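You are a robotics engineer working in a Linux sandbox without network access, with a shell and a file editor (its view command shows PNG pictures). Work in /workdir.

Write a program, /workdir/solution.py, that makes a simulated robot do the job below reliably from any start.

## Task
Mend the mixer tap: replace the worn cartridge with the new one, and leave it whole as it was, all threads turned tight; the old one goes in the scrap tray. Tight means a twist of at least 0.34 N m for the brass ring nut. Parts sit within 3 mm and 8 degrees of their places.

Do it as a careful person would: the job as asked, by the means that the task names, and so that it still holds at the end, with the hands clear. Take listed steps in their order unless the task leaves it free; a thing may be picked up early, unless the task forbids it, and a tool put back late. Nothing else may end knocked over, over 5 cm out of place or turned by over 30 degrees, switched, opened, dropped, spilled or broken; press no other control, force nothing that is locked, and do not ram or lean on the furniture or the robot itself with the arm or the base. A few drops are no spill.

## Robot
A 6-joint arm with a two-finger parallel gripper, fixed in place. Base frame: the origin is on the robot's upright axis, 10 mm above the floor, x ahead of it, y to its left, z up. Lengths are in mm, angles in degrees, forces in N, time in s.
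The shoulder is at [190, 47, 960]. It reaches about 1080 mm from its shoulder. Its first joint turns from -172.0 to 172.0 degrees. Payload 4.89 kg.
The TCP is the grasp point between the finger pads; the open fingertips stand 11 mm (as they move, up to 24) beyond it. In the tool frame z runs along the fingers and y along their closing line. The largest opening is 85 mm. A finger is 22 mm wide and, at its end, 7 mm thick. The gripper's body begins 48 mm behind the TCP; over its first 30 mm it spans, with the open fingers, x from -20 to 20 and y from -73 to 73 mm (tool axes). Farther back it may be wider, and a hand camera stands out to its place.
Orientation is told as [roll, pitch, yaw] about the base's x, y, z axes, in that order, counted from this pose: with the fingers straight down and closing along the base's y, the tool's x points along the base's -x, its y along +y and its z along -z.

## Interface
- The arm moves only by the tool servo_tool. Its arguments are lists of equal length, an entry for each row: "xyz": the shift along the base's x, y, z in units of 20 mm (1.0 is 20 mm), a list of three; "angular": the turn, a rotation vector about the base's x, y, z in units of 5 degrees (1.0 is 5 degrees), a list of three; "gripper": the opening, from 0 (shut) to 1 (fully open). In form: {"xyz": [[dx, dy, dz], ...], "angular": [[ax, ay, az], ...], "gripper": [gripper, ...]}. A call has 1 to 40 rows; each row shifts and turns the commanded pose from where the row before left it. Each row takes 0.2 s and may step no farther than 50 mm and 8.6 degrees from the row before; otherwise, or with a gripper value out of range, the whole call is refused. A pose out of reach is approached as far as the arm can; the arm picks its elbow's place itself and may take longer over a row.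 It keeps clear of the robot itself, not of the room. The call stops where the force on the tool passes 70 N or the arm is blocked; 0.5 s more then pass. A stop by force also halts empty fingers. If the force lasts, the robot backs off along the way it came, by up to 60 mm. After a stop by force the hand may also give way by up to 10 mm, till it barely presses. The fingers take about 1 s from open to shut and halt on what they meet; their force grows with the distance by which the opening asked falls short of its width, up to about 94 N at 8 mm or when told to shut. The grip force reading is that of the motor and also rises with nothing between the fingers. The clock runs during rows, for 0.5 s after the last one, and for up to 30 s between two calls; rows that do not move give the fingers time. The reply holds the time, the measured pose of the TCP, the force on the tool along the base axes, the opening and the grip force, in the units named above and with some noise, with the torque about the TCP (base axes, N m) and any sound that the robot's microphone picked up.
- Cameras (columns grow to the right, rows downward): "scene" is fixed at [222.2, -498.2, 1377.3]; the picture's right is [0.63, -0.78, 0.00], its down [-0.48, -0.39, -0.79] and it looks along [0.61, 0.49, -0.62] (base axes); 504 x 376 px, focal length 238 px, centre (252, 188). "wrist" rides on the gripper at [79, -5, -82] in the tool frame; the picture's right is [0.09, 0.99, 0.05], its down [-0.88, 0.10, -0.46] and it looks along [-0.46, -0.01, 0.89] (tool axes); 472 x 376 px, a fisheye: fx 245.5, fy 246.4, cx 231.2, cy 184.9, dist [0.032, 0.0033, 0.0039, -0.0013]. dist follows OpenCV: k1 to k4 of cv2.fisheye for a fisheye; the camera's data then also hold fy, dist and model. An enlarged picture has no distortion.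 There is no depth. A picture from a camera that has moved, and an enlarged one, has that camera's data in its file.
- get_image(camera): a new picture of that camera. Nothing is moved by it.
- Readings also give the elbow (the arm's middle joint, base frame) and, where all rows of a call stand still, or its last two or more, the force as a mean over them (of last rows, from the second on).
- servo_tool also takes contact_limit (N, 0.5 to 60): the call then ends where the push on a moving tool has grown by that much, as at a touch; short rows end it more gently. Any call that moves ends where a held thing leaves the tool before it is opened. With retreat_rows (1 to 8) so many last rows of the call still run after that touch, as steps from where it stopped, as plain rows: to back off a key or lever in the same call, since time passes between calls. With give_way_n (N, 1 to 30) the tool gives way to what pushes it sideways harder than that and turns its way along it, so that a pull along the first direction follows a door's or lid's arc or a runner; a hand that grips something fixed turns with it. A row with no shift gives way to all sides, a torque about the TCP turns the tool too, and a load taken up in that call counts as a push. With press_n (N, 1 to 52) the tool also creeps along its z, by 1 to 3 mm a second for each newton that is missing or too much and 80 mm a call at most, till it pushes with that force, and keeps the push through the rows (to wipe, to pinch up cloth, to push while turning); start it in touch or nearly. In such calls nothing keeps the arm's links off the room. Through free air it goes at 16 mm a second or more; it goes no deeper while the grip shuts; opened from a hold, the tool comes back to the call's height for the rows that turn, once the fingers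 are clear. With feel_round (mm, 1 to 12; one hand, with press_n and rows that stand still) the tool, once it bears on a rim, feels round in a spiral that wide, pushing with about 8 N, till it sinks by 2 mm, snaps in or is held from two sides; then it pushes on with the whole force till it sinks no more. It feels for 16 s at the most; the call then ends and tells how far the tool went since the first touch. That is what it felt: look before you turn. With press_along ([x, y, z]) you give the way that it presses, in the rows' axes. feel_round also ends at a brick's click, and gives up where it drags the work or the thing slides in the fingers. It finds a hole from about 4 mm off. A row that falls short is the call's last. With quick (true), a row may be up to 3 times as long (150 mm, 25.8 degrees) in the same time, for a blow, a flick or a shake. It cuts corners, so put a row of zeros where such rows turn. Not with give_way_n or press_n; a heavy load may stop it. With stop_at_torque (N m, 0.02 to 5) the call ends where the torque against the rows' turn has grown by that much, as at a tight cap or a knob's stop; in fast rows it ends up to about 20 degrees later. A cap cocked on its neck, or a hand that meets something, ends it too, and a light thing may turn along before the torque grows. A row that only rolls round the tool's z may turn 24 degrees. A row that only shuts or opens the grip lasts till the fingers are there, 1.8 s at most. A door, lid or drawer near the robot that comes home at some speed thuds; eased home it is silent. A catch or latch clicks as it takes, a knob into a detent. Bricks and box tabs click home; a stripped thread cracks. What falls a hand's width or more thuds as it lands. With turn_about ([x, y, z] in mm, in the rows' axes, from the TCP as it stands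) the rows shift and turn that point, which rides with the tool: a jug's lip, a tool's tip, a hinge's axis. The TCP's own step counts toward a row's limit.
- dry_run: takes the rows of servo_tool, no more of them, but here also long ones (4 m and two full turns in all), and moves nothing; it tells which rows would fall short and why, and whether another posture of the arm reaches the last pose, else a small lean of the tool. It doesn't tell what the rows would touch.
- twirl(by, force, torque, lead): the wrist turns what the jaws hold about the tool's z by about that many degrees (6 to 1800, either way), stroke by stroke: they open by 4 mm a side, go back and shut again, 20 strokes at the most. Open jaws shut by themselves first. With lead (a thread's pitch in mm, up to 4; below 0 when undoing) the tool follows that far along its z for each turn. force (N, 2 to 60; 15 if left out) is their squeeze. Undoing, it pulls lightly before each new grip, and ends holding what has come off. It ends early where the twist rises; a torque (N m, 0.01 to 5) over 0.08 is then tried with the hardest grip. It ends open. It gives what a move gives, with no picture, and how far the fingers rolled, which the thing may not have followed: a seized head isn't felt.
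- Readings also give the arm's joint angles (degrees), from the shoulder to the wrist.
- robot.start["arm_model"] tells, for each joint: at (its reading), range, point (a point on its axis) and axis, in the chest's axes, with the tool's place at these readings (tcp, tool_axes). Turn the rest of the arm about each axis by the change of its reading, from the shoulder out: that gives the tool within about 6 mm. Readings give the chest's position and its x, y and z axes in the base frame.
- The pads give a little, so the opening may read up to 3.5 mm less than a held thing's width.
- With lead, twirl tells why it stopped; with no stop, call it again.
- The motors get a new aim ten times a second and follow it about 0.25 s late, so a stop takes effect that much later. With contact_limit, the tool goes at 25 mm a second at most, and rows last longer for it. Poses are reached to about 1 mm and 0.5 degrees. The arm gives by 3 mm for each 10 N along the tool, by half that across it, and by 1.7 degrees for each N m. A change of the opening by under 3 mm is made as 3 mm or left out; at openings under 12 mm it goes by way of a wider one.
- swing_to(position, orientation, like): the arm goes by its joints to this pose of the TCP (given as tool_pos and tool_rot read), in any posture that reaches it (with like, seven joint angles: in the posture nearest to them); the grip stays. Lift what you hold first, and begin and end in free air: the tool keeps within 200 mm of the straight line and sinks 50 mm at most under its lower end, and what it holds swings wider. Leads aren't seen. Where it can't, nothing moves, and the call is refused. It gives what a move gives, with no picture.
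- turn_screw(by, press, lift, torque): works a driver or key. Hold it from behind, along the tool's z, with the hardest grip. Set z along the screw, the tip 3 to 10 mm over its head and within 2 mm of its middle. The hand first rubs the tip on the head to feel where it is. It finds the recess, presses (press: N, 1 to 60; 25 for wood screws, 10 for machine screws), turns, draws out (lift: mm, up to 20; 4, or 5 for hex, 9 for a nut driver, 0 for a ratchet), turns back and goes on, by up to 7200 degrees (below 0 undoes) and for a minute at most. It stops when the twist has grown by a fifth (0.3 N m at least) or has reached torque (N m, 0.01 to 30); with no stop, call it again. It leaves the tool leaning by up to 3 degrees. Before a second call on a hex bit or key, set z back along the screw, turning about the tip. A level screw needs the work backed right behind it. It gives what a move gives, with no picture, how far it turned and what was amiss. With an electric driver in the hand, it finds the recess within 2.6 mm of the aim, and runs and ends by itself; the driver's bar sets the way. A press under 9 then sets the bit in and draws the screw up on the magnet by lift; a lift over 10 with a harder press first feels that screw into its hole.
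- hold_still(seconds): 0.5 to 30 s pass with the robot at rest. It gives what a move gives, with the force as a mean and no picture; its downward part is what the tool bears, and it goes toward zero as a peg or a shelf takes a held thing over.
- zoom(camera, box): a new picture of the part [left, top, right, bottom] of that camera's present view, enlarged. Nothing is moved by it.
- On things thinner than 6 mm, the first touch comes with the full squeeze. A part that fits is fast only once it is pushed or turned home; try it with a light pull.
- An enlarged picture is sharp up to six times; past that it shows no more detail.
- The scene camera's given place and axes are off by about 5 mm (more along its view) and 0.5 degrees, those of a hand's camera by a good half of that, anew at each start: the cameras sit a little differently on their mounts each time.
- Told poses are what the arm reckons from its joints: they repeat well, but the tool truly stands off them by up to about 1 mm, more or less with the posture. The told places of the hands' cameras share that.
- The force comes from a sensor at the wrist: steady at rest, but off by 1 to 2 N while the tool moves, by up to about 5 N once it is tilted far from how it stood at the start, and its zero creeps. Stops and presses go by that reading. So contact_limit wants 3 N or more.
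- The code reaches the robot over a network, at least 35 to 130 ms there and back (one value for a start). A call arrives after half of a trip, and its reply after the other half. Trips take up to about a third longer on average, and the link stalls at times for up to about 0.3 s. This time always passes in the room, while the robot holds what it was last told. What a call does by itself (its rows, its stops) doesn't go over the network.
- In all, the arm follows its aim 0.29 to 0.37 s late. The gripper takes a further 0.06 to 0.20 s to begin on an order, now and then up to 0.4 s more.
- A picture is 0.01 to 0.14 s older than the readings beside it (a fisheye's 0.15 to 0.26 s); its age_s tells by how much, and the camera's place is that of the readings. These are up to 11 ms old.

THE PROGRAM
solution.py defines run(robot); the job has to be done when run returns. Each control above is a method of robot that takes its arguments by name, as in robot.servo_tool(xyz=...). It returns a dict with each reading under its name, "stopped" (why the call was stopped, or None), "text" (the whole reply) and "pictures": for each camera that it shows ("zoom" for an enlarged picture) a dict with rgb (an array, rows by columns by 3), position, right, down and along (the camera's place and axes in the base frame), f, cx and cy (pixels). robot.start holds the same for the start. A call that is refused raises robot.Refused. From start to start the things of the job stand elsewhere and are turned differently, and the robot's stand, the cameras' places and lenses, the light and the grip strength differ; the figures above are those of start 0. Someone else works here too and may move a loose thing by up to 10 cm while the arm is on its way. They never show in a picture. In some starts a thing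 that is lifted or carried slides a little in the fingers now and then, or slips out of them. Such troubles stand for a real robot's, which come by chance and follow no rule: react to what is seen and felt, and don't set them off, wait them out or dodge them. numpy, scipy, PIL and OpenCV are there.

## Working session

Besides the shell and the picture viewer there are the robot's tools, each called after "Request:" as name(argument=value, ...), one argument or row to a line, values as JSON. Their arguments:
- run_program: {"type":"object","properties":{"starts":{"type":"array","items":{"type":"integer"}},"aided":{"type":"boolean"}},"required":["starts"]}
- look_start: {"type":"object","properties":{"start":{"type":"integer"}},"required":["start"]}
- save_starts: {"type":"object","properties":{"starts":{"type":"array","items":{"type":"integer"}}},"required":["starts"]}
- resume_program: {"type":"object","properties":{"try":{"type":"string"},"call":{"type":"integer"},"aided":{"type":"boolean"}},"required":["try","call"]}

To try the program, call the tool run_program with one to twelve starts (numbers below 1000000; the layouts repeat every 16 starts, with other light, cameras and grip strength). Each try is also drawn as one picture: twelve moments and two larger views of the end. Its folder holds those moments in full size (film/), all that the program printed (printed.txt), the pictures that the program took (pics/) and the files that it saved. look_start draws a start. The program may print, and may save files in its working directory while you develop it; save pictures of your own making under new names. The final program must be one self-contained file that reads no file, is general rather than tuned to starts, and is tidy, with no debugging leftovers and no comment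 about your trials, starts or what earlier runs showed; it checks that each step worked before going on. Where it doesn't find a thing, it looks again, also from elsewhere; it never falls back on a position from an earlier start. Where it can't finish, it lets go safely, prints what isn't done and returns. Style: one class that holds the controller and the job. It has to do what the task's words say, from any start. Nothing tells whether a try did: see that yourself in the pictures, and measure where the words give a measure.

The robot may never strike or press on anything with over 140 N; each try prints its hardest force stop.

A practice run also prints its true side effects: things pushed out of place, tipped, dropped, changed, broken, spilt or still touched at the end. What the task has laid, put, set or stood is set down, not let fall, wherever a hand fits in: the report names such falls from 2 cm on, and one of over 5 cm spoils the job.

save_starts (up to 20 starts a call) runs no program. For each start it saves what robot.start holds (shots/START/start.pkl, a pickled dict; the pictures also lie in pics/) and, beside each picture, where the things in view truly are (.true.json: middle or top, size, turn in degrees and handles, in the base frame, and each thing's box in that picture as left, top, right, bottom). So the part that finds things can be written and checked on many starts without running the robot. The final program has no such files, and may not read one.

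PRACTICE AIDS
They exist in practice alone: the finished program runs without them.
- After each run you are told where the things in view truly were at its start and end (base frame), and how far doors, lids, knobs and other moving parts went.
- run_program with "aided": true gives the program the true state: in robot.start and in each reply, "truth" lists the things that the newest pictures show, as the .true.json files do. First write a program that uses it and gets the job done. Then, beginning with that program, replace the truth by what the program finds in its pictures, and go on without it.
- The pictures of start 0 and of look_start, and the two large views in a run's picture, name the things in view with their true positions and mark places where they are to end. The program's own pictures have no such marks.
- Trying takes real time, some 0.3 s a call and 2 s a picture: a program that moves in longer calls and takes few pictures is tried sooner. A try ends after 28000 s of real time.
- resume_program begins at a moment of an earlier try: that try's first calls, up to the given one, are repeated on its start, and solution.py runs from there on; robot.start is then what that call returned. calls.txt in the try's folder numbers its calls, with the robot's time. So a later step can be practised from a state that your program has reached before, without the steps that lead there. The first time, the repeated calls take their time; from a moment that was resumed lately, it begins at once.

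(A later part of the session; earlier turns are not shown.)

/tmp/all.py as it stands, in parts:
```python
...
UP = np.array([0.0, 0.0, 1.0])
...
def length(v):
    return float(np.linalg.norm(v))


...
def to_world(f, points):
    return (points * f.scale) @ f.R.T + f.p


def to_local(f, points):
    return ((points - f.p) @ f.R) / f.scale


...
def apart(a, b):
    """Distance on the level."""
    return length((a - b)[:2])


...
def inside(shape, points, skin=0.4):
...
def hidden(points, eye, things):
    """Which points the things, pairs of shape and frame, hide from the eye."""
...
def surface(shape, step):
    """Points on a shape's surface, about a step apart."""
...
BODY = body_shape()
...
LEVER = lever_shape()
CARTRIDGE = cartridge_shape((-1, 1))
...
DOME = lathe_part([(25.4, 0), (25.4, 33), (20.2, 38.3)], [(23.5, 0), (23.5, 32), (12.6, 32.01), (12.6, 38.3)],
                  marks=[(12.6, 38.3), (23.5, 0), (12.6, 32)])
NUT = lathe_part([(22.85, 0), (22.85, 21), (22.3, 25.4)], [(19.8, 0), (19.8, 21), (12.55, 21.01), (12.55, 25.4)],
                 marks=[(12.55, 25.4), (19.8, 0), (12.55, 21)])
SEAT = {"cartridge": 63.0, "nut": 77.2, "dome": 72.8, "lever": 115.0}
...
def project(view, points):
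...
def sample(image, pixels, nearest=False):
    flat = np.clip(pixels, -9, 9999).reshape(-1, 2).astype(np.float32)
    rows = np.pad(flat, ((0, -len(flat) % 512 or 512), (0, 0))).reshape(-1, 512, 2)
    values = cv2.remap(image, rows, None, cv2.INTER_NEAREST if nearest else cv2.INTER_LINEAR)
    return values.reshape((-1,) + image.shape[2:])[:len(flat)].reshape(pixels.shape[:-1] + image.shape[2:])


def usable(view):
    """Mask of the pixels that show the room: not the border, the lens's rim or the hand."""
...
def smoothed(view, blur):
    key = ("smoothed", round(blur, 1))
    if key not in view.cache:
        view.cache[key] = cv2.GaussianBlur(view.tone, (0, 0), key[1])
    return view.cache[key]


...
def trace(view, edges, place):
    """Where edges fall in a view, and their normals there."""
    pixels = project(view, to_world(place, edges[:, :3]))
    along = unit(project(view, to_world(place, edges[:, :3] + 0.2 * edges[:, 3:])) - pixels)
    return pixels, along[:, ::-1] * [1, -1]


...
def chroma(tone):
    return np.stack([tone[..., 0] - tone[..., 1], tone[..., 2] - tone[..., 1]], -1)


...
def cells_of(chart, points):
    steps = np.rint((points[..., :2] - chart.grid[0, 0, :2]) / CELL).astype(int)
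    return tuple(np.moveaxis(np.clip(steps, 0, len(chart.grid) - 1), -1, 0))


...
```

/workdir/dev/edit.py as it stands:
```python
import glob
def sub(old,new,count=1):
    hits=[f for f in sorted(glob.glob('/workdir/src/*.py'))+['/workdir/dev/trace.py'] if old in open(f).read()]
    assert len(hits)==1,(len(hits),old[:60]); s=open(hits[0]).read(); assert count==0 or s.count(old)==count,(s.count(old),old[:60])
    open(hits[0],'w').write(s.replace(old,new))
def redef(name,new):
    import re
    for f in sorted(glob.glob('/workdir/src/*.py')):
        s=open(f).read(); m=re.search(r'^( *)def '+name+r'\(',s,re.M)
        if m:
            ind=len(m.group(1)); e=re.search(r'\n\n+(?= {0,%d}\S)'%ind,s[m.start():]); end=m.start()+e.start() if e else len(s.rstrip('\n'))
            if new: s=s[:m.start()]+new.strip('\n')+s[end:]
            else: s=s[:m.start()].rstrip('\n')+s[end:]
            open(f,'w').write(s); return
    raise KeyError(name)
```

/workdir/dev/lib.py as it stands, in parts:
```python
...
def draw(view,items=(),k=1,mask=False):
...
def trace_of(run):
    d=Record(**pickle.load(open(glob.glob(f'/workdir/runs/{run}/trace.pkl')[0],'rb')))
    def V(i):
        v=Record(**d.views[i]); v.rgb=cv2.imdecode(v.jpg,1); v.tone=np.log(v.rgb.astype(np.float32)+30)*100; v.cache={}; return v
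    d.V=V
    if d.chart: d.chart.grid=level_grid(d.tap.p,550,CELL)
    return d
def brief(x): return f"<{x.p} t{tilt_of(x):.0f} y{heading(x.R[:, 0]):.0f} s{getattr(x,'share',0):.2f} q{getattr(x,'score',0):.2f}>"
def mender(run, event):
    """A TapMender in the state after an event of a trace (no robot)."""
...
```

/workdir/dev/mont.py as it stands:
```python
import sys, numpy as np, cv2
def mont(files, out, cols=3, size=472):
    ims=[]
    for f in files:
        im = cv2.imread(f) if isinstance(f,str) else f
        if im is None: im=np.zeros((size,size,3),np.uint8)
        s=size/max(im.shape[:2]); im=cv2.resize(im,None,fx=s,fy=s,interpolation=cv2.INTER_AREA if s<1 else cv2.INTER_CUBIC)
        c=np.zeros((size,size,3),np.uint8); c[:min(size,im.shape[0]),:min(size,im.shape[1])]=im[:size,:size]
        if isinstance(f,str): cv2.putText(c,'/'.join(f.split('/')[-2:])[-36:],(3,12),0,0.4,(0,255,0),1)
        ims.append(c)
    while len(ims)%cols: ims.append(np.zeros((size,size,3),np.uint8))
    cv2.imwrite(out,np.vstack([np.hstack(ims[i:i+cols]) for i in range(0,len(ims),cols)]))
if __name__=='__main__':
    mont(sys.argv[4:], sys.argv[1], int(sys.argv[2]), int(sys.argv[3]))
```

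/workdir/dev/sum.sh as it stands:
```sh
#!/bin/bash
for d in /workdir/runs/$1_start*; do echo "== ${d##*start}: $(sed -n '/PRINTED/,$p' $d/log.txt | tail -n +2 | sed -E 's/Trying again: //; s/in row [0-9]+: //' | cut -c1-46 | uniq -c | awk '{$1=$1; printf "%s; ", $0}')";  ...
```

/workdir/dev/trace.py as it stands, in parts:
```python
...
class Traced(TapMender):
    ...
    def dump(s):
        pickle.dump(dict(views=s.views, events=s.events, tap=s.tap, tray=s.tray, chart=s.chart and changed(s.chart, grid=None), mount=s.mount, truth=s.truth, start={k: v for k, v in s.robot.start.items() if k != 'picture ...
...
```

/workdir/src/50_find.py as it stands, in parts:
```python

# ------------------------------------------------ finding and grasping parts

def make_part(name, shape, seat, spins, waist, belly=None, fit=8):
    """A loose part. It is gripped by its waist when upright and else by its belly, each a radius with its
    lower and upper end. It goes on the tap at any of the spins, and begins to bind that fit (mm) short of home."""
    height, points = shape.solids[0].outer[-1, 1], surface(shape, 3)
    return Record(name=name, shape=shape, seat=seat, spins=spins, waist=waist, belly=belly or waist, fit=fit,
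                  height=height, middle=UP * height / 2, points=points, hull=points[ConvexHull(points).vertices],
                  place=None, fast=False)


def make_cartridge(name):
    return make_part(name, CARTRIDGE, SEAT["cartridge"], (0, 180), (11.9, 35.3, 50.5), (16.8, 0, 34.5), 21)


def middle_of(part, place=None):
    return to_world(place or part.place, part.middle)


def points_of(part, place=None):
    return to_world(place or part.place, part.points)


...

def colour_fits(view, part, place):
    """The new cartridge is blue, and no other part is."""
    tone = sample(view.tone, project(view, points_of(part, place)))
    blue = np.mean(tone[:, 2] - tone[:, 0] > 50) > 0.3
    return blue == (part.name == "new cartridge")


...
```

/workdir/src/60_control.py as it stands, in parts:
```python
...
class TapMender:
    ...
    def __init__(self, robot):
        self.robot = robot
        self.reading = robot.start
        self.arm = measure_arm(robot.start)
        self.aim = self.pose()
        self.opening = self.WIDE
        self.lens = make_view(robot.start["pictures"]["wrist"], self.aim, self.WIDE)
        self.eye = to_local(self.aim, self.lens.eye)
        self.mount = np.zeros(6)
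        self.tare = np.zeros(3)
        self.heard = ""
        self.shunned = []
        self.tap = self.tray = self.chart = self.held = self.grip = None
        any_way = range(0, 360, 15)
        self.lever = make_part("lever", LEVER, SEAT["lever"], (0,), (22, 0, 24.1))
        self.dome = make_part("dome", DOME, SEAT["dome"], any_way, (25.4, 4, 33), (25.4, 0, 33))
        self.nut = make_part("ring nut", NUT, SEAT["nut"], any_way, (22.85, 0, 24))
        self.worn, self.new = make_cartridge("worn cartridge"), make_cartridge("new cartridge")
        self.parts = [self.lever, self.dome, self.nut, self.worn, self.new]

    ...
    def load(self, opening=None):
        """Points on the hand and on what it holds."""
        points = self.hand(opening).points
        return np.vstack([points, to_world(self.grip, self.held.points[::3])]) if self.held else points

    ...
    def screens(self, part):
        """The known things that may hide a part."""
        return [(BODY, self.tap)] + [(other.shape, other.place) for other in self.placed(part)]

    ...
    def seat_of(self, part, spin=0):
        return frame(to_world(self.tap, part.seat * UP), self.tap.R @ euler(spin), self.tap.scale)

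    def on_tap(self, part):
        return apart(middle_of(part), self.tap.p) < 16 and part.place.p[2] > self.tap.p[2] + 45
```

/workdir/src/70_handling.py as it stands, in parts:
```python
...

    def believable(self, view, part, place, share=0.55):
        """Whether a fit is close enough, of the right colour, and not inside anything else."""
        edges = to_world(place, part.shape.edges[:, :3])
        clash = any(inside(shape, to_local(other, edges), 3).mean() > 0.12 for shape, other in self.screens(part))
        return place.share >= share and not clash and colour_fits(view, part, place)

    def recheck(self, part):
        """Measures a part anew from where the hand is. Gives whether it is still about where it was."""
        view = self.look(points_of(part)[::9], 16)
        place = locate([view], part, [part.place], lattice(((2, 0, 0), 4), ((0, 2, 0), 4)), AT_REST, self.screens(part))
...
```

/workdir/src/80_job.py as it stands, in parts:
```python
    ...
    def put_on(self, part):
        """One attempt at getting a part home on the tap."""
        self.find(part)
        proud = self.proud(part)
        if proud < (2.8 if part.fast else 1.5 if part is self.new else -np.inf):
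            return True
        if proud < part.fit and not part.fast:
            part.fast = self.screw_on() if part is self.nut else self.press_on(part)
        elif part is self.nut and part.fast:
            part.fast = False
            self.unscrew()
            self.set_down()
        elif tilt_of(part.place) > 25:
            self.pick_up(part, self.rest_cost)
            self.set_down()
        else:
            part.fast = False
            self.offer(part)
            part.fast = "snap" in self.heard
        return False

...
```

```bash
cd /workdir; dev/sum.sh 024; for s in 32 35 40; do echo "#### $s"; grep -n -A32 'take_off ring nut' runs/024_start$s/log.txt | head -48 | cut -c1-210; done
```

```text
== 32: 2 the ring nut has been moved; 3 there is no room to grasp the ring nut; 1 the ring nut has been moved; 1 the ring nut isn't in the fingers; 2 the ring nut has been moved; 1 the ring nut isn't in the fingers; 2 there is no room to grasp the ring nut; 1 Stopped: it didn't work in several attempts. N; 
 232    = inspect ring nut True <[763.6   8.7 754.9] t78 y-57 s0.68> v80 ERR [-112.1  191.1  -84.4] tilt 78/0 yaw -1
== 33: 1 The tap is mended.; 
 440    = inspect worn cartridge True <[821.1 -54.6 676. ] t0 y1 s0.85> v83 ERR [ 0.1  0.4 -0.2] tilt 0/0 yaw -0
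== 34: 1 The tap is mended.; 
 403    = inspect worn cartridge True <[722.9 -40.5 743.4] t0 y2 s0.86> v83 ERR [-0.1  0.5  3.2] tilt 0/0 yaw 0
== 35: 12 there is no room to grasp the ring nut; 1 Stopped: it didn't work in several attempts. N; 
 445    = inspect ring nut True <[ 330.9 -534.   851.2] t74 y-59 s0.59> v215 ERR [149.4 202.1 -76.8] tilt 74/0 yaw 6
== 36: 1 the ring nut has been moved; 2 there is no room to grasp the ring nut; 1 the ring nut has been moved; 1 The tap is mended.; 
 557    = inspect worn cartridge True <[481.9 446.3 660. ] t0 y47 s0.84> v161 ERR [-1.1  0.3  1.7] tilt 0/0 yaw 1
== 37: 1 The tap is mended.; 
 429    = inspect worn cartridge True <[887.9 -11.1 651.5] t0 y16 s0.85> v105 ERR [-0.1 -0.1  0.9] tilt 0/0 yaw -0
== 38: 1 The tap is mended.; 
 414    = inspect worn cartridge True <[828.9   1.7 835.5] t0 y4 s0.85> v89 ERR [-0.1 -0.3  1.6] tilt 0/0 yaw 1
== 39: 1 Stopped: there is no room to turn the ring nut; 
 300    = inspect ring nut True <[736.6  18.9 713.3] t90 y-21 s0.53> v71 ERR [-42.5 231.9 -63.6] tilt 90/0 yaw 1
== 40: 1 the ring nut isn't in the fingers; 5 there is no room to grasp the ring nut; 1 the ring nut has been moved; 1 there is no room to grasp the ring nut; 1 the ring nut has been moved; 3 there is no room to grasp the ring nut; 1 Stopped: it didn't work in several attempts. N; 
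 256    = inspect ring nut True <[753.2  22.3 774.2] t69 y94 s0.52> v98 ERR [-58.6 331.7 -70.4] tilt 69/0 yaw 7
== 41: 1 The tap is mended.; 
 383    = inspect worn cartridge True <[790.4  45.7 645.6] t0 y18 s0.86> v81 ERR [-0.6 -1.3  2.1] tilt 0/0 yaw 0
== 42: 1 The tap is mended.; 
 374    = inspect worn cartridge True <[632.8  18.9 665.5] t0 y-1 s0.85> v81 ERR [ 0.8 -0.1  3.4] tilt 0/0 yaw -1
== 43: 1 The tap is mended.; 
 411    = inspect worn cartridge True <[718.5  48.6 785.9] t0 y1 s0.83> v81 ERR [ 0.5 -0.4  1.8] tilt 0/0 yaw 0
#### 32
44:  88  take_off ring nut
45-  88   find ring nut
46-  93     = search_tap <[ 887.4 -179.7  829.9] t1 y4 s0.87>
47-  93    = inspect ring nut False None v33 truth [888.0, -180.0, 842.0] 0
48-  94    guesses ring nut
49-  96     = search_round <[ 813.5 -145.3  775.5] t90 y5 s0.59>
50-  97     = search_round <[1344.1 -415.5  775.3] t90 y62 s0.43>
51-  98     = search_round <[ 958.1 -235.1  757.8] t59 y-70 s0.42>
52-  99     = search_round <[ 961.2 -262.7  764.1] t90 y-35 s0.41>
53- 100     = search_round <[ 919.2 -183.3  794.6] t41 y-169 s0.56>
54- 100     = search_tap <[ 887.7 -180.   830.4] t1 y4 s0.51>
55- 101     = search_round <[769.3 -26.9 776.4] t93 y-92 s0.65>
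56- 101    = guesses [<[769.3 -26.9 776.4] t93 y-92 s0.65> <[ 813.5 -145.3  775.5] t90 y5 s0.59>]
57- 105     = search_round <[793.8 -28.  777.2] t104 y1 s0.64>
58- 105    = inspect ring nut True <[793.8 -28.  777.2] t104 y1 s0.64> v42 ERR [-106.4  149.5  -67.9] tilt 104/0 yaw -3
59- 105   = proud inf
60- 105   pick_up ring nut f
61- 105    = choose_grasp [<[781.6 -30.5 784.1] t180 y102> 41.5]
62- 107    = recheck ring nut False <[793.8 -28.  777.2] t104 y1 s0.64> v44 ERR [-106.4  149.5  -67.9] tilt 104/0 yaw -3
63- 107    !! pick_up the ring nut has been moved
64- 107   !! take_off the ring nut has been moved
65- 107  recover
66: 110  take_off ring nut
67- 110   find ring nut
68- 116     = search_round <[788.3  -7.2 779.6] t92 y14 s0.56>
69- 116    = inspect ring nut True <[788.3  -7.2 779.6] t92 y14 s0.56> v45 ERR [-112.1  169.9  -62.7] tilt 92/0 yaw -5
70- 116   = proud inf
71- 116   pick_up ring nut f
72- 116    = choose_grasp [<[775.9 -10.1 789.3] t180 y103> 41.5]
73- 118    = recheck ring nut False <[788.3  -7.2 779.6] t92 y14 s0.56> v47 ERR [-112.1  169.9  -62.7] tilt 92/0 yaw -5
74- 118    !! pick_up the ring nut has been moved
75- 118   !! take_off the ring nut has been moved
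76- 118  recover
77: 121  take_off ring nut
78- 121   find ring nut
79- 126     = search_round <[762.2   0.  755.2] t77 y1 s0.72>
80- 126    = inspect ring nut True <[762.2   0.  755.2] t77 y1 s0.72> v48 ERR [-113.6  182.6  -83.9] tilt 77/0 yaw -3
81- 126   = proud inf
82- 126   pick_up ring nut f
83- 126     !! choose_grasp there is no room to grasp the ring nut
84- 126    !! pick_up there is no room to grasp the ring nut
85- 126   !! take_off there is no room to grasp the ring nut
86- 126  recover
87: 129  take_off ring nut
88- 129   find ring nut
89- 135     = search_round <[786.6   0.1 763.3] t77 y-180 s0.61>
90- 135    = inspect ring nut True <[786.6   0.1 763.3] t77 y-180 s0.61> v50 ERR [-113.6  177.3  -75.9] tilt 77/0 yaw -4
91- 135   = proud inf
#### 35
51:  98  take_off ring nut
52-  98   find ring nut
53- 104     = search_tap <[ 194.7 -736.5  920.6] t0 y-50 s0.90>
54- 104    = inspect ring nut False None v33 truth [195.0, -736.0, 932.0] 0
55- 105    guesses ring nut
56- 107     = search_round <[   93.2 -1163.    860.2] t90 y95 s0.18>
57- 108     = search_round <[ 256.  -560.3  839.3] t25 y-2 s0.59>
58- 109     = search_round <[ 286.  -687.6  859.2] t98 y121 s0.53>
59- 110     = search_round <[  17.1 -697.4  849.9] t2 y0 s0.53>
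60- 111     = search_round <[ 198.1 -776.6  880.4] t42 y130 s0.52>
61- 111     = search_tap <[ 194.7 -737.   919.6] t1 y-50 s0.67>
62- 112     = search_round <[ 434.2 -613.4  863.3] t86 y88 s0.46>
63- 112    = guesses [<[ 286.  -687.6  859.2] t98 y121 s0.53> <[ 434.2 -613.4  863.3] t86 y88 s0.46>]
64- 116     = search_round <[ 253.6 -691.8  843.3] t87 y-143 s0.44>
65- 116    = inspect ring nut False None v42 truth [195.0, -736.0, 932.0] 0
66- 122     = search_round <[ 447.7 -587.1  838.5] t1 y88 s0.31>
67- 122    = inspect ring nut False None v44 truth [195.0, -736.0, 932.0] 0
68- 125    guesses ring nut
69- 127     = search_round <[ 584.2 -172.5  860.3] t90 y-36 s0.46>
70- 128     = search_round <[ 294.6 -765.   853.5] t69 y-5 s0.69>
71- 129     = search_round <[ 515.4 -494.4  859.9] t73 y-58 s0.15>
72- 130     = search_round <[ 261.2 -564.3  850. ] t100 y177 s0.35>
73- 131     = search_round <[ 243.1 -744.8  875.3] t72 y-110 s0.34>
74- 131     = search_tap <[ 195.5 -735.8  918.1] t1 y-50 s0.66>
75- 132     = search_round <[ 378.3 -584.6  864.4] t90 y-1 s0.26>
76- 132    = guesses [<[ 294.6 -765.   853.5] t69 y-5 s0.69> <[ 584.2 -172.5  860.3] t90 y-36 s0.46>]
77- 136     = search_round <[ 320.9 -773.2  859.3] t87 y-66 s0.41>
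78- 136    = inspect ring nut False None v53 truth [195.0, -736.0, 932.0] 0
79- 143     = search_round <[ 617.2 -160.5  862.1] t56 y29 s0.48>
80- 143    = inspect ring nut False None v55 truth [195.0, -736.0, 932.0] 0
81- 146    guesses ring nut
82- 148     = search_round <[ 289.2 -583.4  864.6] t87 y128 s0.22>
83- 149     = search_round <[ 439.  -498.9  861.4] t137 y45 s0.64>
--
98: 160  take_off ring nut
99- 160   find ring nut
100- 165     = search_round <[ 332.5 -773.3  829.8] t79 y-7 s0.48>
101- 165    = inspect ring nut False None v66 truth [195.0, -736.0, 932.0] 0
102- 166    guesses ring nut
103- 168     = search_round <[ 218.9 -762.6  858.6] t83 y-137 s0.40>
104- 169     = search_round <[ 460.1 -548.3  867.8] t66 y-0 s0.62>
105- 170     = search_round <[ 301.  -557.1  860.5] t90 y3 s0.31>
106- 171     = search_round <[ 208.6 -769.   873.3] t84 y7 s0.34>
107- 171     = search_tap <[ 193.7 -736.2  919.1] t1 y-50 s0.57>
108- 172     = search_round <[ 431.8 -586.5  858.6] t102 y43 s0.50>
109- 172    = guesses [<[ 460.1 -548.3  867.8] t66 y-0 s0.62> <[ 431.8 -586.5  858.6] t102 y43 s0.50>]
110- 176     = search_round <[ 506.4 -555.4  857.6] t104 y-43 s0.50>
111- 176    = inspect ring nut False None v74 truth [195.0, -736.0, 932.0] 0
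#### 40
45:  90  take_off ring nut
46-  90   find ring nut
47-  96     = search_tap <[ 821.3 -303.4  837.7] t1 y-3 s0.86>
48-  96    = inspect ring nut False None v33 truth [821.0, -303.0, 849.0] 0
49-  97    guesses ring nut
50-  99     = search_round <[1361.6   50.6  800.5] t90 y-63 s0.52>
51- 100     = search_round <[ 836.5 -307.7  816.2] t132 y-137 s0.53>
52- 100     = search_tap <[ 821.3 -303.4  837.5] t1 y-3 s0.65>
53- 101     = search_round <[719.2 -45.2 791.9] t113 y1 s0.70>
54- 101    = guesses [<[719.2 -45.2 791.9] t113 y1 s0.70> <[1361.6   50.6  800.5] t90 y-63 s0.52>]
55- 105     = search_round <[726.8 -52.7 791.1] t95 y34 s0.52>
56- 105    = inspect ring nut True <[726.8 -52.7 791.1] t95 y34 s0.52> v39 ERR [-104.1  243.5  -58.9] tilt 95/0 yaw 7
57- 105   = proud inf
58- 105   pick_up ring nut f
59- 105    = choose_grasp [<[716.9 -59.5 800.1] t180 y124> 40.1]
60- 108    = recheck ring nut True <[729.2 -45.  790.9] t95 y35 s0.63> v41 ERR [-101.6  251.1  -59.1] tilt 95/0 yaw -7
61- 110    = touch_down 0.5
62- 112     !! check_grip the ring nut isn't in the fingers
63- 112    = check_grip ring nut raised <[729.5 -45.1 804.8] t95 y35 s0.63> v42 ERR [-101.3  251.   -45.2] tilt 95/0 yaw -7
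64- 112    !! pick_up the ring nut isn't in the fingers
65- 112   !! take_off the ring nut isn't in the fingers
66- 112  recover
67: 115  take_off ring nut
68- 115   find ring nut
69- 120     = search_round <[715.  -23.5 790.7] t94 y35 s0.53>
70- 120    = inspect ring nut True <[715.  -23.5 790.7] t94 y35 s0.53> v42 ERR [-115.8  272.7  -59.2] tilt 94/0 yaw -7
71- 120   = proud inf
72- 120   pick_up ring nut f
73- 120     !! choose_grasp there is no room to grasp the ring nut
74- 120    !! pick_up there is no room to grasp the ring nut
75- 120   !! take_off there is no room to grasp the ring nut
76- 120  recover
77: 123  take_off ring nut
78- 123   find ring nut
79- 128     = search_round <[712.  -17.1 783. ] t97 y110 s0.55>
80- 128    = inspect ring nut True <[712.  -17.1 783. ] t97 y110 s0.55> v44 ERR [-119.1  279.5  -67.5] tilt 97/0 yaw -7
81- 128   = proud inf
82- 128   pick_up ring nut f
83- 128     !! choose_grasp there is no room to grasp the ring nut
84- 128    !! pick_up there is no room to grasp the ring nut
85- 128   !! take_off there is no room to grasp the ring nut
86- 128  recover
87: 131  take_off ring nut
88- 131   find ring nut
89- 136     = search_round <[706.6  -9.8 781.9] t97 y35 s0.57>
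90- 136    = inspect ring nut True <[706.6  -9.8 781.9] t97 y35 s0.57> v46 ERR [-124.3  286.5  -68.5] tilt 97/0 yaw -7
91- 136   = proud inf
92- 136   pick_up ring nut f
```

```bash
cd /workdir && cat dev/lib.py; ls runs | tail -70 | tr '\n' ' '; du -sh runs; df -h . | tail -1; cat src/40_table.py
```

```text
import pickle, glob, sys, time
sys.path.insert(0,'/workdir/dev'); from mont import mont
open('/tmp/all.py','w').write(''.join(open(f).read() for f in sorted(glob.glob('/workdir/src/[0-9]*.py')))); exec(compile(open('/tmp/all.py').read(),'/tmp/all.py','exec'))
def survey(path):
    d=pickle.load(open(path,'rb')); V={}
    for e in d['log']:
        v=make_view(e['pic']) if e['tag']=='scene' else make_view(e['pic'],tool_pose(e['pos'],*e['rot'][::-1]),round(e['g']))
        V.setdefault(e['tag'],[]).append(v)
    t=d['truth']; z0=t['new cartridge']['foot_top_z'][0]; L=t['tap lever']; s=L['size'][1]/106
    return V,t,frame(at_height(t['chrome dome']['centre'],z0),euler(L['yaw']+90),(s,s,(L['foot_top_z'][1]-z0)/148)),d['start']
SURVEYS=sorted(glob.glob('/workdir/runs/01[67]_*/data.pkl'))
def draw(view,items=(),k=1,mask=False):
    im=cv2.resize(view.rgb[...,::-1],None,fx=k,fy=k,interpolation=cv2.INTER_CUBIC)
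    if mask:
        m=cv2.resize(usable(view),None,fx=k,fy=k); im[m==0,0]=np.minimum(im[m==0,0].astype(int)+90,255)
    for it in items:
        e=outline(view,it[0],it[1],it[2] if len(it)>2 else ())
        if not len(e): continue
        p,n=trace(view,e,it[1]); t=n[:,::-1]*[1,-1]
        for a,b in zip(p,t): cv2.line(im,tuple((((a-b*1.0)+.5)*k*16-8).astype(int)),tuple((((a+b*1.0)+.5)*k*16-8).astype(int)),(0,255,0),1,cv2.LINE_AA,4)
    return im
def calibrated(path):
    import os
    V,t,T,s=survey(path); c=path.replace('data.pkl','cal.pkl')
    if not os.path.exists(c): pickle.dump(calibrate(V['midz']+V['nearz'],T),open(c,'wb'))
    T,e=pickle.load(open(c,'rb'))
    return {k:[v if k=='scene' else remounted(changed(v,cache={}),e) for v in vs] for k,vs in V.items()},t,T,s
def draw_chart(ch,t=None,H=None):
    H=ch.heights if H is None else H
    im=cv2.applyColorMap(np.clip(H*0.75,0,255).astype(np.uint8),cv2.COLORMAP_TURBO); im[H==0]=200; im[~ch.top&(H==0)]=90
    im=cv2.resize(im,None,fx=2,fy=2,interpolation=cv2.INTER_NEAREST)
    for n,x in (t or {}).items():
        c=np.array(x.get('centre') or x['top']); q=c+box_corners((-x['size'][0]/2,x['size'][0]/2),(-x['size'][1]/2,x['size'][1]/2),(0,))@euler(x['yaw']).T
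        q=((q[[0,1,3,2]]-ch.grid[0,0])[:,1::-1]/CELL*2+1).astype(np.int32); cv2.polylines(im,[q],True,(0,0,0))
        if len(x['size'])>2 and n not in('tap lever','chrome dome'):
            m=np.zeros(im.shape[:2],np.uint8); cv2.fillPoly(m,[q],1); m=m[::2,::2]>0
            cv2.putText(im,f"{x['size'][2]:.0f}/{H[m].max() if m.any() else -1:.0f}",tuple(int(a) for a in q.max(0)),0,0.38,(0,0,0))
    return im
np.set_printoptions(suppress=True,linewidth=220,precision=1)
def trace_of(run):
    d=Record(**pickle.load(open(glob.glob(f'/workdir/runs/{run}/trace.pkl')[0],'rb')))
    def V(i):
        v=Record(**d.views[i]); v.rgb=cv2.imdecode(v.jpg,1); v.tone=np.log(v.rgb.astype(np.float32)+30)*100; v.cache={}; return v
    d.V=V
    if d.chart: d.chart.grid=level_grid(d.tap.p,550,CELL)
    return d
def brief(x): return f"<{x.p} t{tilt_of(x):.0f} y{heading(x.R[:, 0]):.0f} s{getattr(x,'share',0):.2f} q{getattr(x,'score',0):.2f}>"
def mender(run, event):
    """A TapMender in the state after an event of a trace (no robot)."""
    d=trace_of(run); e=d.events[event]; v=d.V(e['views'][-1]); m=TapMender.__new__(TapMender)
    st=dict(d.start); v0=d.V(0); st['pictures']={'wrist':dict(rgb=v0.rgb,position=v0.eye,right=v0.axes[0],down=v0.axes[1],along=v0.axes[2],f=v0.focal[0],fy=v0.focal[1],cx=v0.centre[0]+.5,cy=v0.centre[1]+.5,dist=v0.dist,model='fisheye')}
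    m.__init__(Record(start=st)); m.eye=to_local(v0.hand,v0.eye); m.lens=v0
    m.tap,m.tray,m.chart,m.mount,m.aim,m.opening=d.tap,d.tray,d.chart,d.mount,v.hand,v.opening-3
    for p in m.parts:
        p.place=e['place'] if p.name==e['part'] else e['others'].get(p.name)
        if p.name==e['part'] and e['kind']=='check_grip': m.held=p; m.grip=carried(p.place,v.hand,frame())
    return m,d
016_start21 016_start22 016_start23 017_start24 017_start25 017_start26 017_start27 017_start28 017_start29 017_start30 017_start31 018_start0 018_start2 019_start1 019_start10 019_start11 019_start12 019_start2 019_start3 019_start4 019_start5 019_start6 019_start7 019_start8 019_start9 020_start10 020_start11 020_start12 020_start13 020_start14 020_start15 020_start16 020_start17 020_start2 020_start20 020_start3 020_start8 021_start11 021_start13 021_start17 021_start19 021_start20 021_start21 021_start29 021_start3 022_start0 022_start1 022_start10 022_start12 022_start15 022_start2 022_start4 022_start5 022_start6 022_start7 022_start8 022_start9 023_start0 024_start32 024_start33 024_start34 024_start35 024_start36 024_start37 024_start38 024_start39 024_start40 024_start41 024_start42 024_start43 2.6G	runs
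/dev/vda        252G  4.0G   78G   5% /


# ----------------------------------------------- the table and its clutter

def chroma(tone):
    return np.stack([tone[..., 0] - tone[..., 1], tone[..., 2] - tone[..., 1]], -1)


def disc(radius):
    return cv2.getStructuringElement(cv2.MORPH_ELLIPSE, (2 * int(radius) + 1,) * 2)


def smooth_pixels(view):
    room, fine = usable(view) > 0, smoothed(view, 1.0) - smoothed(view, 3.0)
    rough = cv2.GaussianBlur(np.sqrt(sum((g * g).sum(2) for g in np.gradient(fine, axis=(0, 1)))), (0, 0), 0.8)
    return room & (rough < 2.2 * np.percentile(rough[room], 25) + 0.25)


def tinted_like(view, spots):
    """Which pixels have the tint of most of the spots, allowing for shade and for sheen."""
    tint, light = chroma(smoothed(view, 1.4)), smoothed(view, 1.0).mean(2)
    shade = np.clip(light - np.median(light[spots]), -70, 25) / 20
    v, u = (np.indices(light.shape) - np.mean(spots, 1)[:, None, None]) / 200
    terms = np.dstack([np.ones(light.shape), shade, u, v, u * u / 2, u * v / 2, v * v / 2])
    trend = np.zeros((7, 2))
    trend[0] = np.median(tint[spots], 0)
    for _ in range(4):
        weighted = terms[spots].T / (1 + ((tint[spots] - terms[spots] @ trend) ** 2).sum(1) / 4) ** 2
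        trend = np.linalg.solve(weighted @ terms[spots] + np.diag([1e-6] + [1.0] * 6), weighted @ tint[spots])
    return (usable(view) > 0) & (np.linalg.norm(tint - terms @ trend, axis=2) < 4.5 - 1.5 * np.minimum(shade, 0))


def bare_table(view, samples):
    """Mask of the pixels that show the table top, given points that mostly lie on it."""
    smooth = smooth_pixels(view)
    pixels = project(view, samples)
    pixels = pixels[sample(smooth.astype(np.uint8), pixels, nearest=True) > 0]
    seeds = spots = tuple(np.rint(pixels).astype(int).T[::-1])
    mask = np.zeros_like(smooth)
    for _ in range(3):
        if len(spots[0]) < 12:
            break
        alike = tinted_like(view, spots)
        labels, count = ndimage.label(ndimage.binary_opening(smooth & alike, iterations=2))
        good = (np.bincount(labels[seeds], minlength=count + 1) > 0.05 * len(pixels))[labels] & (labels > 0)
        spots = tuple(np.argwhere(good)[::37].T)
        mask = ndimage.binary_dilation(good, iterations=3, mask=alike)
    return mask.astype(np.uint8)


CELL = 5.0
LEVELS = np.arange(0, 420, CELL)


def cells_of(chart, points):
    steps = np.rint((points[..., :2] - chart.grid[0, 0, :2]) / CELL).astype(int)
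    return tuple(np.moveaxis(np.clip(steps, 0, len(chart.grid) - 1), -1, 0))


def filled_hull(mask):
    hull = np.zeros(mask.shape, np.uint8)
    if mask.any():
        cv2.fillConvexPoly(hull, cv2.convexHull(np.argwhere(mask)[:, ::-1].astype(np.int32)), 1)
    return hull > 0


def likeness(views, points):
    """How alike a patch of points looks in the views: the mean correlation of their pairs."""
    patches = [laid_flat(view, smoothed(view, 1.4)[..., 1], points) for view in views]
    pairs = [(a[p & q], b[p & q]) for (a, p), (b, q) in itertools.combinations(patches, 2) if (p & q).mean() > 0.25]
    return np.mean([unit(a - a.mean()) @ unit(b - b.mean()) for a, b in pairs]) if pairs else 0.0


def lean_board(views, grid, heights, tap):
    """Lowers the largest blot of the map, the leaflet, to the slope that its print shows."""
    labels, count = ndimage.label(ndimage.binary_opening(heights > 0, disc(7)))
    behind = np.bincount(labels[np.linalg.norm(grid - to_world(tap, np.array([250, 0, 0])), axis=2) < 200], minlength=2)
    if not count or behind[1:].max() < 500:
        return
    board = labels == 1 + behind[1:].argmax()
    points = grid[board]
    normals = [tap.R @ towards(angle) for angle in range(-40, 41)]
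    back = max(normals, key=lambda n: (points @ n < (points @ n).min() + 14).sum())
    foot = points[points @ back < (points @ back).min() + 14].mean(0)
    across = lattice((4 * cross(UP, back), 35), (4 * UP, 16)) + 80 * UP
    fits = [(likeness(views, foot + across + np.outer(offset + across[:, 2] * lean, back)), offset, lean)
            for offset in range(-24, 25, 6) for lean in np.arange(0.1, 1.01, 0.075)]
    match, offset, lean = max(fits)
    if match > 0.55:
        near = ndimage.binary_dilation(board, disc(2))
        heights[near] = np.minimum(heights[near], 25 + np.maximum((grid[near] - foot) @ back - offset, 0) / (0.9 * lean))


def chart_table(views, tap):
    """Maps the table round the tap: where its top is, and how high the things on it may stand.

    A point is free where some view shows the bare table behind it.
    """
    grid = level_grid(tap.p, 550, CELL)
    samples = to_world(tap, np.vstack([ring(r, 0, n=60)[:, :3] for r in (105, 125, 150, 200, 260)]))
    masks = [bare_table(view, samples) for view in views]
    bare, seen = np.sum([laid_flat(view, mask, grid) for view, mask in zip(views, masks)], 0)
    top = filled_hull(ndimage.binary_opening(bare >= np.maximum(2, 0.6 * seen), iterations=3))
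    cells = np.nonzero(top & (bare == 0))
    columns = grid[cells][:, None] + LEVELS[:, None] * UP
    free = np.any([sample(cv2.erode(mask, disc(1)), project(view, columns), nearest=True) > 0
                   for view, mask in zip(views, masks)], 0)
    heights = np.zeros(top.shape)
    heights[cells] = np.where(free.any(1), LEVELS[free.argmax(1)], LEVELS[-1])
    inset = ndimage.distance_transform_edt(top) * CELL
    heights *= ndimage.binary_dilation(ndimage.binary_opening((heights > 0) & (inset > 12), disc(1)), disc(3))
    lean_board([view for view in views if view.eye[2] > tap.p[2] + 350], grid, heights, tap)
    return Record(grid=grid, top=top, heights=heights, inset=inset)
```

```bash
cd /workdir && cat > dev/t_col.py <<'E'
exec(open('/workdir/dev/lib.py').read())
NAMES = {'lever': 'tap lever', 'dome': 'chrome dome', 'ring nut': 'brass ring nut'}
rows=[]
for path in sorted(glob.glob('/workdir/runs/02[0124]_start*/trace.pkl')):
    run=path.split('/')[-2]; d=trace_of(run)
    if not d.events: continue
    m,_=mender(run,0); P={p.name:p for p in m.parts}
    for i,e in enumerate(d.events):
        if not e['views'] or not e['place'] or e['result'] is False or isinstance(e['result'],str): continue
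        v=d.V(e['views'][-1]); part=P[e['part']]; n=NAMES.get(part.name,part.name)
        t=v.truth.get(n)
        c=to_world(e['place'],(part.points.min(0)+part.points.max(0))/2)
        if t: err=length(c-t['centre'])
        else:
            t=next((d.views[k]['truth'][n] for k in range(e['views'][-1],-1,-1) if n in d.views[k]['truth']),None)
            err=-length(c-t['centre']) if t else -1
        pts=points_of(part,e['place'])[::2]; others=[(BODY,d.tap)]+[(P[k].shape,pl) for k,pl in e['others'].items()]
        pts=pts[~hidden(pts,v.eye,others)]; px=project(v,pts); px=px[sample(usable(v),px,True)>0]
        if len(px)<10: continue
        tone=sample(smoothed(v,1.4),px); ch=chroma(tone)
        rows.append(dict(run=run,i=i,kind=e['kind'],part=part.name,err=err,share=e['place'].share,ch=np.median(ch,0),light=np.median(tone.mean(1)),all=ch[::5],lights=tone.mean(1)[::5]))
pickle.dump(rows,open('/tmp/col.pkl','wb'))
E
time python3 dev/t_col.py; cat > /tmp/p.py <<'E'
import pickle,numpy as np
np.set_printoptions(suppress=True,precision=1,linewidth=200)
R=pickle.load(open('/tmp/col.pkl','rb'))
for p in ('lever','dome','ring nut','worn cartridge','new cartridge'):
    T=[r for r in R if r['part']==p and abs(r['err'])<9]; F=[r for r in R if r['part']==p and abs(r['err'])>25 and r['kind']!='check_grip']
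    A=np.array([[*r['ch'],r['light'],100*r['share']] for r in T]); print(p,len(T),len(F))
    for k,n in enumerate(('R-G','B-G','light','share')): print('   ',n,np.percentile(A[:,k],[0,1,5,50,95,99,100]))
    for kind in('inspect','recheck','check_grip'): print('   ',kind,np.percentile([100*r['share'] for r in T if r['kind']==kind],[0,1,5,25,50]))
    for r in F[:60:4]: print('  F',r['run'],r['i'],r['kind'],round(r['err']),round(r['share'],2),r['ch'],round(r['light']))
E
python3 /tmp/p.py
```

```text
lever 448 1
    R-G [-4.4 -3.8 -1.8  4.9 14.3 15.2 15.7]
    B-G [-23.3 -21.5 -18.5  -8.3  -2.    4.    5.1]
    light [431.1 461.5 470.7 498.7 520.2 528.  538. ]
    share [49.9 55.1 63.5 73.7 82.9 87.4 90.3]
    inspect [55.9 59.8 66.9 70.8 73.9]
    recheck [66.6 68.  69.2 74.4 77.1]
    check_grip [49.9 52.5 57.6 66.9 70.5]
  F 022_start8 4 inspect 152 0.59 [91.1 -0.9] 397
dome 402 3
    R-G [-5.1 -4.8 -0.8  7.9 18.8 21.7 26.4]
    B-G [-37.8 -33.1 -26.  -12.4  -2.2   1.9   5.9]
    light [437.  441.1 456.4 489.2 515.9 522.3 529.8]
    share [61.2 67.1 75.5 87.  92.9 94.2 95. ]
    inspect [75.5 81.9 86.6 89.4 90.8]
    recheck [77.8 79.  82.6 85.4 87.2]
    check_grip [61.2 64.7 68.9 78.3 83.1]
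  F 022_start10 8 inspect 103 0.56 [ 2.2 -5.4] 448
ring nut 332 55
    R-G [19.8 20.5 22.3 31.9 40.  45.8 46.7]
    B-G [-118.5 -112.5 -102.9  -78.9  -55.5  -48.3  -43. ]
    light [414.6 417.1 426.6 446.7 466.8 472.5 491. ]
    share [68.  70.3 73.  82.2 88.1 89.7 91.4]
    inspect [68.  70.3 73.5 78.4 82.1]
    recheck [81.4 81.7 83.1 86.1 87.1]
    check_grip [69.8 70.1 72.3 77.6 80.8]
  F 022_start6 14 inspect -77 0.51 [ 11.1 -24.9] 451
  F 022_start6 36 inspect -3503 0.51 [  8.7 -15.7] 446
  F 022_start6 57 inspect -3428 0.73 [89. -0.] 407
  F 024_start32 13 inspect 213 0.56 [ 84.4 -28.7] 425
  F 024_start32 19 inspect 257 0.67 [ 86.2 -31.1] 413
  F 024_start32 26 inspect 248 0.61 [ 83.  -30.5] 423
  F 024_start32 32 inspect 237 0.68 [ 76.3 -29.1] 421
  F 024_start35 24 inspect 242 0.75 [  6.  -12.4] 515
  F 024_start35 39 inspect 159 0.56 [ 3.6 -7.6] 512
  F 024_start35 50 inspect 263 0.59 [ 78.7 -37.1] 425
  F 024_start36 18 inspect 223 0.51 [105.1  -5.2] 446
  F 024_start40 14 inspect 302 0.53 [ 72.9 -12.4] 394
  F 024_start40 18 inspect 320 0.6 [ 71.2 -12.8] 397
  F 024_start40 30 inspect 326 0.52 [  6.1 -30.5] 455
worn cartridge 241 0
    R-G [ 5.4  6.6  7.2 15.7 22.1 25.8 27.4]
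    B-G [-41.2 -40.6 -39.2 -26.9 -21.2 -16.3 -15.9]
    light [426.4 429.6 439.8 464.8 491.4 504.2 511.2]
    share [59.9 68.  72.2 81.7 86.  87.4 88. ]
    inspect [64.4 70.1 72.7 80.  82.6]
    recheck [68.3 73.8 79.4 82.1 83.8]
    check_grip [59.9 66.  70.  75.6 78.1]
new cartridge 290 0
    R-G [-46.7 -44.8 -42.7 -26.9 -13.4  -9.4  -8.2]
    B-G [14.4 16.3 24.9 32.7 43.1 48.1 53.7]
    light [399.  417.5 425.6 459.6 486.8 500.5 508.6]
    share [61.6 62.8 68.  79.2 89.1 90.1 91.4]
    inspect [61.6 62.2 68.6 74.8 79.8]
    recheck [80.2 82.4 85.2 86.8 88.5]
    check_grip [63.2 64.4 67.5 70.7 75.3]
real	0m33.525s
user	0m32.501s
sys	0m0.517s
```

```bash
cd /workdir && cat > /tmp/e.py <<'E'
exec(open('/workdir/dev/edit.py').read())
redef('make_part','''
def make_part(name, shape, tint, seat, spins, waist, belly=None, fit=8):
    """A loose part. It is gripped by its waist when upright and else by its belly, each a radius with its
    lower and upper end. It goes on the tap at any of the spins, and begins to bind that fit (mm) short of home."""
    height, points = shape.solids[0].outer[-1, 1], surface(shape, 3)
    return Record(name=name, shape=shape, tint=tint, seat=seat, spins=spins, waist=waist, belly=belly or waist,
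                  fit=fit, height=height, middle=UP * height / 2, points=points,
                  hull=points[ConvexHull(points).vertices], place=None, fast=False)
''')
redef('make_cartridge','''
def make_cartridge(name, tint):
    return make_part(name, CARTRIDGE, tint, SEAT["cartridge"], (0, 180), (11.9, 35.3, 50.5), (16.8, 0, 34.5), 21)
''')
redef('colour_fits','''
def colour_fits(view, part, place, others):
    """Whether what shows of a placed part has the part's tint."""
    points = points_of(part, place)[::3]
    pixels = project(view, points[~hidden(points, view.eye, others)])
    tints = chroma(sample(smoothed(view, 1.4), pixels[sample(usable(view), pixels, nearest=True) > 0]))
    return len(tints) > 5 and all(low < tint < high for tint, (low, high) in zip(np.median(tints, 0), part.tint))
''')
sub('''# ------------------------------------------------ finding and grasping parts

''','''# ------------------------------------------------ finding and grasping parts

# Tints: the ranges of red and of blue over green, as 100 times the logarithm of the ratio.
CHROME = ((-20, 40), (-52, 16))
BRASS = ((8, 62), (-160, -33))
DULL = ((-8, 42), (-56, 0))
BLUE = ((-75, 4), (6, 90))


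''')
sub('make_part("lever", LEVER, SEAT','make_part("lever", LEVER, CHROME, SEAT')
sub('make_part("dome", DOME, SEAT','make_part("dome", DOME, CHROME, SEAT')
sub('make_part("ring nut", NUT, SEAT','make_part("ring nut", NUT, BRASS, SEAT')
sub('make_cartridge("worn cartridge"), make_cartridge("new cartridge")','make_cartridge("worn cartridge", DULL), make_cartridge("new cartridge", BLUE)')
redef('believable','''
    def believable(self, view, part, place, share=0.55):
        """Whether a fit is close enough, of the right colour, over the table and not inside anything else."""
        edges, others = to_world(place, part.shape.edges[:, :3]), self.screens(part)
        clash = any(inside(shape, to_local(other, edges), 5).mean() > 0.12 for shape, other in others)
        sunk = apart(middle_of(part, place), self.tap.p) < 25 and place.p[2] < self.seat_of(part).p[2] - 9
        return (place.share >= share + 0.1 * (part is self.dome) and not clash and not sunk
                and self.chart.top[cells_of(self.chart, place.p)] and colour_fits(view, part, place, others))
''')
E
python3 /tmp/e.py && cat > dev/t_bel.py <<'E'
exec(open('/workdir/dev/lib.py').read())
R=pickle.load(open('/tmp/col.pkl','rb')); last=None; n=[0,0,0,0]
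import functools; trace_of=functools.lru_cache(1)(trace_of)
for r in R:
    if r['kind']=='check_grip': continue
    if r['run']!=last: m,d=mender(r['run'],r['i']); last=r['run']; P={p.name:p for p in m.parts}; m.held=None
    e=d.events[r['i']]
    for p in m.parts: p.place=e['others'].get(p.name)
    ok=bool(m.believable(d.V(e['views'][-1]),P[r['part']],e['place'],0.5)); true=abs(r['err'])<20
    n[2*true+ok]+=1
    if ok!=true: print(r['run'],r['i'],r['kind'],r['part'],round(r['err']),brief(e['place']),r['ch'],ok)
print('false rejected, false accepted, true rejected, true accepted',n)
E
python3 dev/t_bel.py; grep -n -B3 -A14 'put_on ring nut' runs/024_start39/log.txt | tail -70 | cut -c1-200
```

```text
022_start5 9 inspect dome -225 <[741.5 -87.4 684.9] t180 y0 s0.91 q3.97> [  4.7 -13.5] True
022_start5 10 recheck dome -225 <[741.2 -87.2 685.3] t180 y0 s0.87 q3.17> [  5.  -13.2] True
022_start6 26 inspect ring nut 3504 <[904.4  -3.6 845.1] t101 y2 s0.55 q2.21> [59.7 -5.6] True
022_start6 55 inspect ring nut 3505 <[901.1 -19.3 836.1] t62 y153 s0.55 q2.26> [ 15.2 -38.2] True
024_start32 18 inspect ring nut 275 <[797.1  81.9 766. ] t65 y-62 s0.70 q2.86> [ 26.6 -38.5] True
false rejected, false accepted, true rejected, true accepted [54, 5, 0, 1060]
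115- 212    = inspect new cartridge True <[ 791.4 -217.9  751.5] t0 y1 s0.86> v53 ERR [0.4 0.1 1.9] tilt 0/0 yaw 0
116- 212   = proud 0.6
117- 212  = put_on True
118: 212  put_on ring nut
119- 212   find ring nut
120- 218     = search_round <[860.9 -98.  687. ] t0 y-95 s0.84>
121- 218    = inspect ring nut True <[860.8 -98.  687. ] t0 y-95 s0.84> v55 ERR [0.8 0.  0.9] tilt 0/0 yaw 2
122- 218   = proud inf
123- 218   offer ring nut
124- 218    pick_up ring nut f
125- 218     = choose_grasp [<[860.8 -98.  711.5] t180 y130> 60.7]
126- 220     = recheck ring nut True <[861.  -98.9 686.3] t0 y-95 s0.86> v57 ERR [ 1.  -0.9  0.3] tilt 0/0 yaw 2
127- 222     = touch_down 0.7
128- 225     = check_grip ring nut 0.6 <[861.1 -98.8 700.5] t1 y-95 s0.80> v58 ERR [ 1.  -0.7  0.5] tilt 1/0 yaw 2
129- 227    = check_grip ring nut 0.6 <[ 791.  -217.   841.6] t0 y-74 s0.83> v59 ERR [ 1.1 -0.   0.5] tilt 0/1 yaw 2
130- 232    = touch_down 0.8
131- 233    = check_grip ring nut 0.7 <[ 791.  -218.   811.8] t0 y-74 s0.77> v60 ERR [1.1 0.1 0.8] tilt 0/1 yaw 2
132- 239    = touch_down 0.8
--
134- 242    . [ 791.7 -218.1  794.9] off [0.7 0.2 4.4] F [-2.4 -0.7  8.9] T [-0.06, 0.09, -0.01] g 44.8 23.1 
135- 243    . [ 791.7 -218.1  794.8] off [0.9 0.2 5.3] F [-3.  -0.5 10.9] T [-0.03, 0.09, -0.01] g 44.8 22.9 
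136- 247  = put_on False
137: 247  put_on ring nut
138- 247   find ring nut
139- 252     = search_tap <[ 791.  -217.8  769.1] t1 y2 s0.85>
140- 252    = inspect ring nut True <[ 791.1 -217.8  769.1] t0 y2 s0.85> v61 ERR [0.1 0.2 1. ] tilt 0/0 yaw 3
141- 252   = proud 3.8
142- 252   screw_on
143- 252    = stroke [-155 155]
144- 257    = touch_down 0.4
145- 265    . [ 791.1 -217.9  794.6] off [-0.1 -0.1  1.8] F [-1.7 -0.5  4.2] T [-0.05, 0.12, -0.02] g 44.0 16.2 
146- 266    . [ 791.1 -217.7  793.3] off [-0.1  0.1  1.8] F [-3.3  1.5  1.3] T [-0.05, 0.04, 0.02] g 44.0 16.1 
147- 267    . [ 791.2 -217.7  793.3] off [0.  0.1 1.8] F [-3.1  1.6  1.2] T [-0.03, 0.07, 0.03] g 44.0 16.1 
148- 271    . [ 791.4 -218.1  794.3] off [ 0.3 -0.5  1. ] F [-1.3  0.1  4.4] T [-0.06, 0.11, -0.01] g 44.8 20.7 
149- 278    . [ 791.1 -218.2  793.8] off [-0.4 -0.4  2.2] F [-0.2 -1.2  0.5] T [0.04, -0.07, 0.0] g 44.5 22.3 stopped in row 4: the torque grew by the amount asked; the commanded p
150- 281    . [ 791.4 -217.9  793.6] off [ 0.2  0.3 -0.2] F [ 0.  -0.   0.2] T [-0.01, 0.13, 0.01] g 65.9 0.0 the twist at the wrist rose to the torque asked for
151- 283   = screw_on True
152- 283  = put_on False
153: 283  put_on ring nut
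154- 283   find ring nut
155- 289     = search_tap <[ 791.2 -217.8  765.5] t0 y2 s0.86>
156- 289    = inspect ring nut False None v63 truth [791.0, -218.0, 777.0] 0
157- 290    guesses ring nut
158- 292     = search_round <[757.6  15.6 717.2] t74 y-127 s0.56>
159- 293     = search_round <[ 790.6 -336.6  709.1] t90 y21 s0.31>
160- 294     = search_round <[ 833.1 -126.6  708.8] t89 y-44 s0.34>
161- 295     = search_round <[ 805.2 -173.6  742. ] t125 y178 s0.29>
162- 295     = search_tap <[ 791.3 -218.   764.6] t1 y1 s0.72>
163- 296     = search_round <[774.9  30.4 704.8] t104 y132 s0.58>
164- 296    = guesses [<[757.6  15.6 717.2] t74 y-127 s0.56>]
165- 300     = search_round <[736.6  18.9 713.3] t90 y-21 s0.53>
166- 300    = inspect ring nut True <[736.6  18.9 713.3] t90 y-21 s0.53> v71 ERR [-42.5 231.9 -63.6] tilt 90/0 yaw 1
167- 300   = proud inf
```

```bash
cd /workdir && cat > /tmp/e.py <<'E'
exec(open('/workdir/dev/edit.py').read())
sub('''    return len(tints) > 5 and all(low < tint < high for tint, (low, high) in zip(np.median(tints, 0), part.tint))''',
'''    low, high = np.transpose(part.tint)
    return ((low < tints) & (tints < high)).all(1).sum() > 0.5 * len(tints)''')
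sub('"""Whether what shows of a placed part has the part\'s tint."""','"""Whether most of what shows of a placed part has the part\'s tint."""')
sub('''        elif part is self.nut and part.fast:''','''        elif part is self.nut and part.fast and self.on_tap(part):''')
E
python3 /tmp/e.py; python3 dev/t_bel.py; cat > /tmp/p.py <<'E'
exec(open('/workdir/dev/lib.py').read())
R=pickle.load(open('/tmp/col.pkl','rb'))
for p,t in (('lever',CHROME),('dome',CHROME),('ring nut',BRASS),('worn cartridge',DULL),('new cartridge',BLUE)):
    lo,hi=np.transpose(t); f=lambda r:((lo<r['all'])&(r['all']<hi)).all(1).mean()*100
    print(p,np.percentile([f(r) for r in R if r['part']==p and abs(r['err'])<9 and r['kind']!='check_grip'],[0,1,5,50]),np.sort([f(r) for r in R if r['part']==p and abs(r['err'])>25 and r['kind']!='check_grip'])[-6:])
E
python3 /tmp/p.py
```

```text
022_start5 9 inspect dome -225 <[741.5 -87.4 684.9] t180 y0 s0.91 q3.97> [  4.7 -13.5] True
022_start5 10 recheck dome -225 <[741.2 -87.2 685.3] t180 y0 s0.87 q3.17> [  5.  -13.2] True
022_start6 26 inspect ring nut 3504 <[904.4  -3.6 845.1] t101 y2 s0.55 q2.21> [59.7 -5.6] True
022_start6 55 inspect ring nut 3505 <[901.1 -19.3 836.1] t62 y153 s0.55 q2.26> [ 15.2 -38.2] True
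024_start32 18 inspect ring nut 275 <[797.1  81.9 766. ] t65 y-62 s0.70 q2.86> [ 26.6 -38.5] True
false rejected, false accepted, true rejected, true accepted [54, 5, 0, 1060]
lever [90.8 92.3 97.5 99.2] [6.7]
dome [ 94.8  96.7  98.2 100. ] [ 99.1 100.  100. ]
ring nut [60.4 66.2 74.1 87.7] [33.3 34.4 37.8 43.2 46.9 50.6]
worn cartridge [81.8 84.1 86.5 97.4] []
new cartridge [56.8 61.5 65.9 74.4] []
```

```bash
cd /workdir && cat > /tmp/p.py <<'E'
exec(open('/workdir/dev/lib.py').read())
ims=[]
for run,i in (('022_start6',26),('022_start6',55),('024_start32',18)):
    m,d=mender(run,i); e=d.events[i]; v=d.V(e['views'][-1]); part=m.nut; place=e['place']
    points = points_of(part, place)[::3]
    pixels = project(v, points[~hidden(points, v.eye, m.screens(part))])
    tints = chroma(sample(smoothed(v, 1.4), pixels[sample(usable(v), pixels, nearest=True) > 0]))
    low, high = np.transpose(part.tint)
    print(len(points),len(tints),np.median(tints,0),((low < tints) & (tints < high)).all(1).mean(),colour_fits(v,part,place,m.screens(part)))
    cv2.imwrite(f'/tmp/f{len(ims)}.png',draw(v,[(NUT,place)])); ims.append(1)
E
python3 /tmp/p.py; grep -n -A9 'def colour_fits' src/50_find.py; python3 dev/mont.py /tmp/m.png 3 420 /tmp/f0.png /tmp/f1.png /tmp/f2.png
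```

```text
270 270 [ 14.4 -39. ] 0.5148148148148148 True
270 270 [ 13.8 -40.5] 0.5703703703703704 True
270 270 [ 25.1 -39.1] 0.6222222222222222 True
99:def colour_fits(view, part, place, others):
100-    """Whether most of what shows of a placed part has the part's tint."""
101-    points = points_of(part, place)[::3]
102-    pixels = project(view, points[~hidden(points, view.eye, others)])
103-    tints = chroma(sample(smoothed(view, 1.4), pixels[sample(usable(view), pixels, nearest=True) > 0]))
104-    low, high = np.transpose(part.tint)
105-    return ((low < tints) & (tints < high)).all(1).sum() > 0.5 * len(tints)
106-
107-
108-def strangers(view, room):
```

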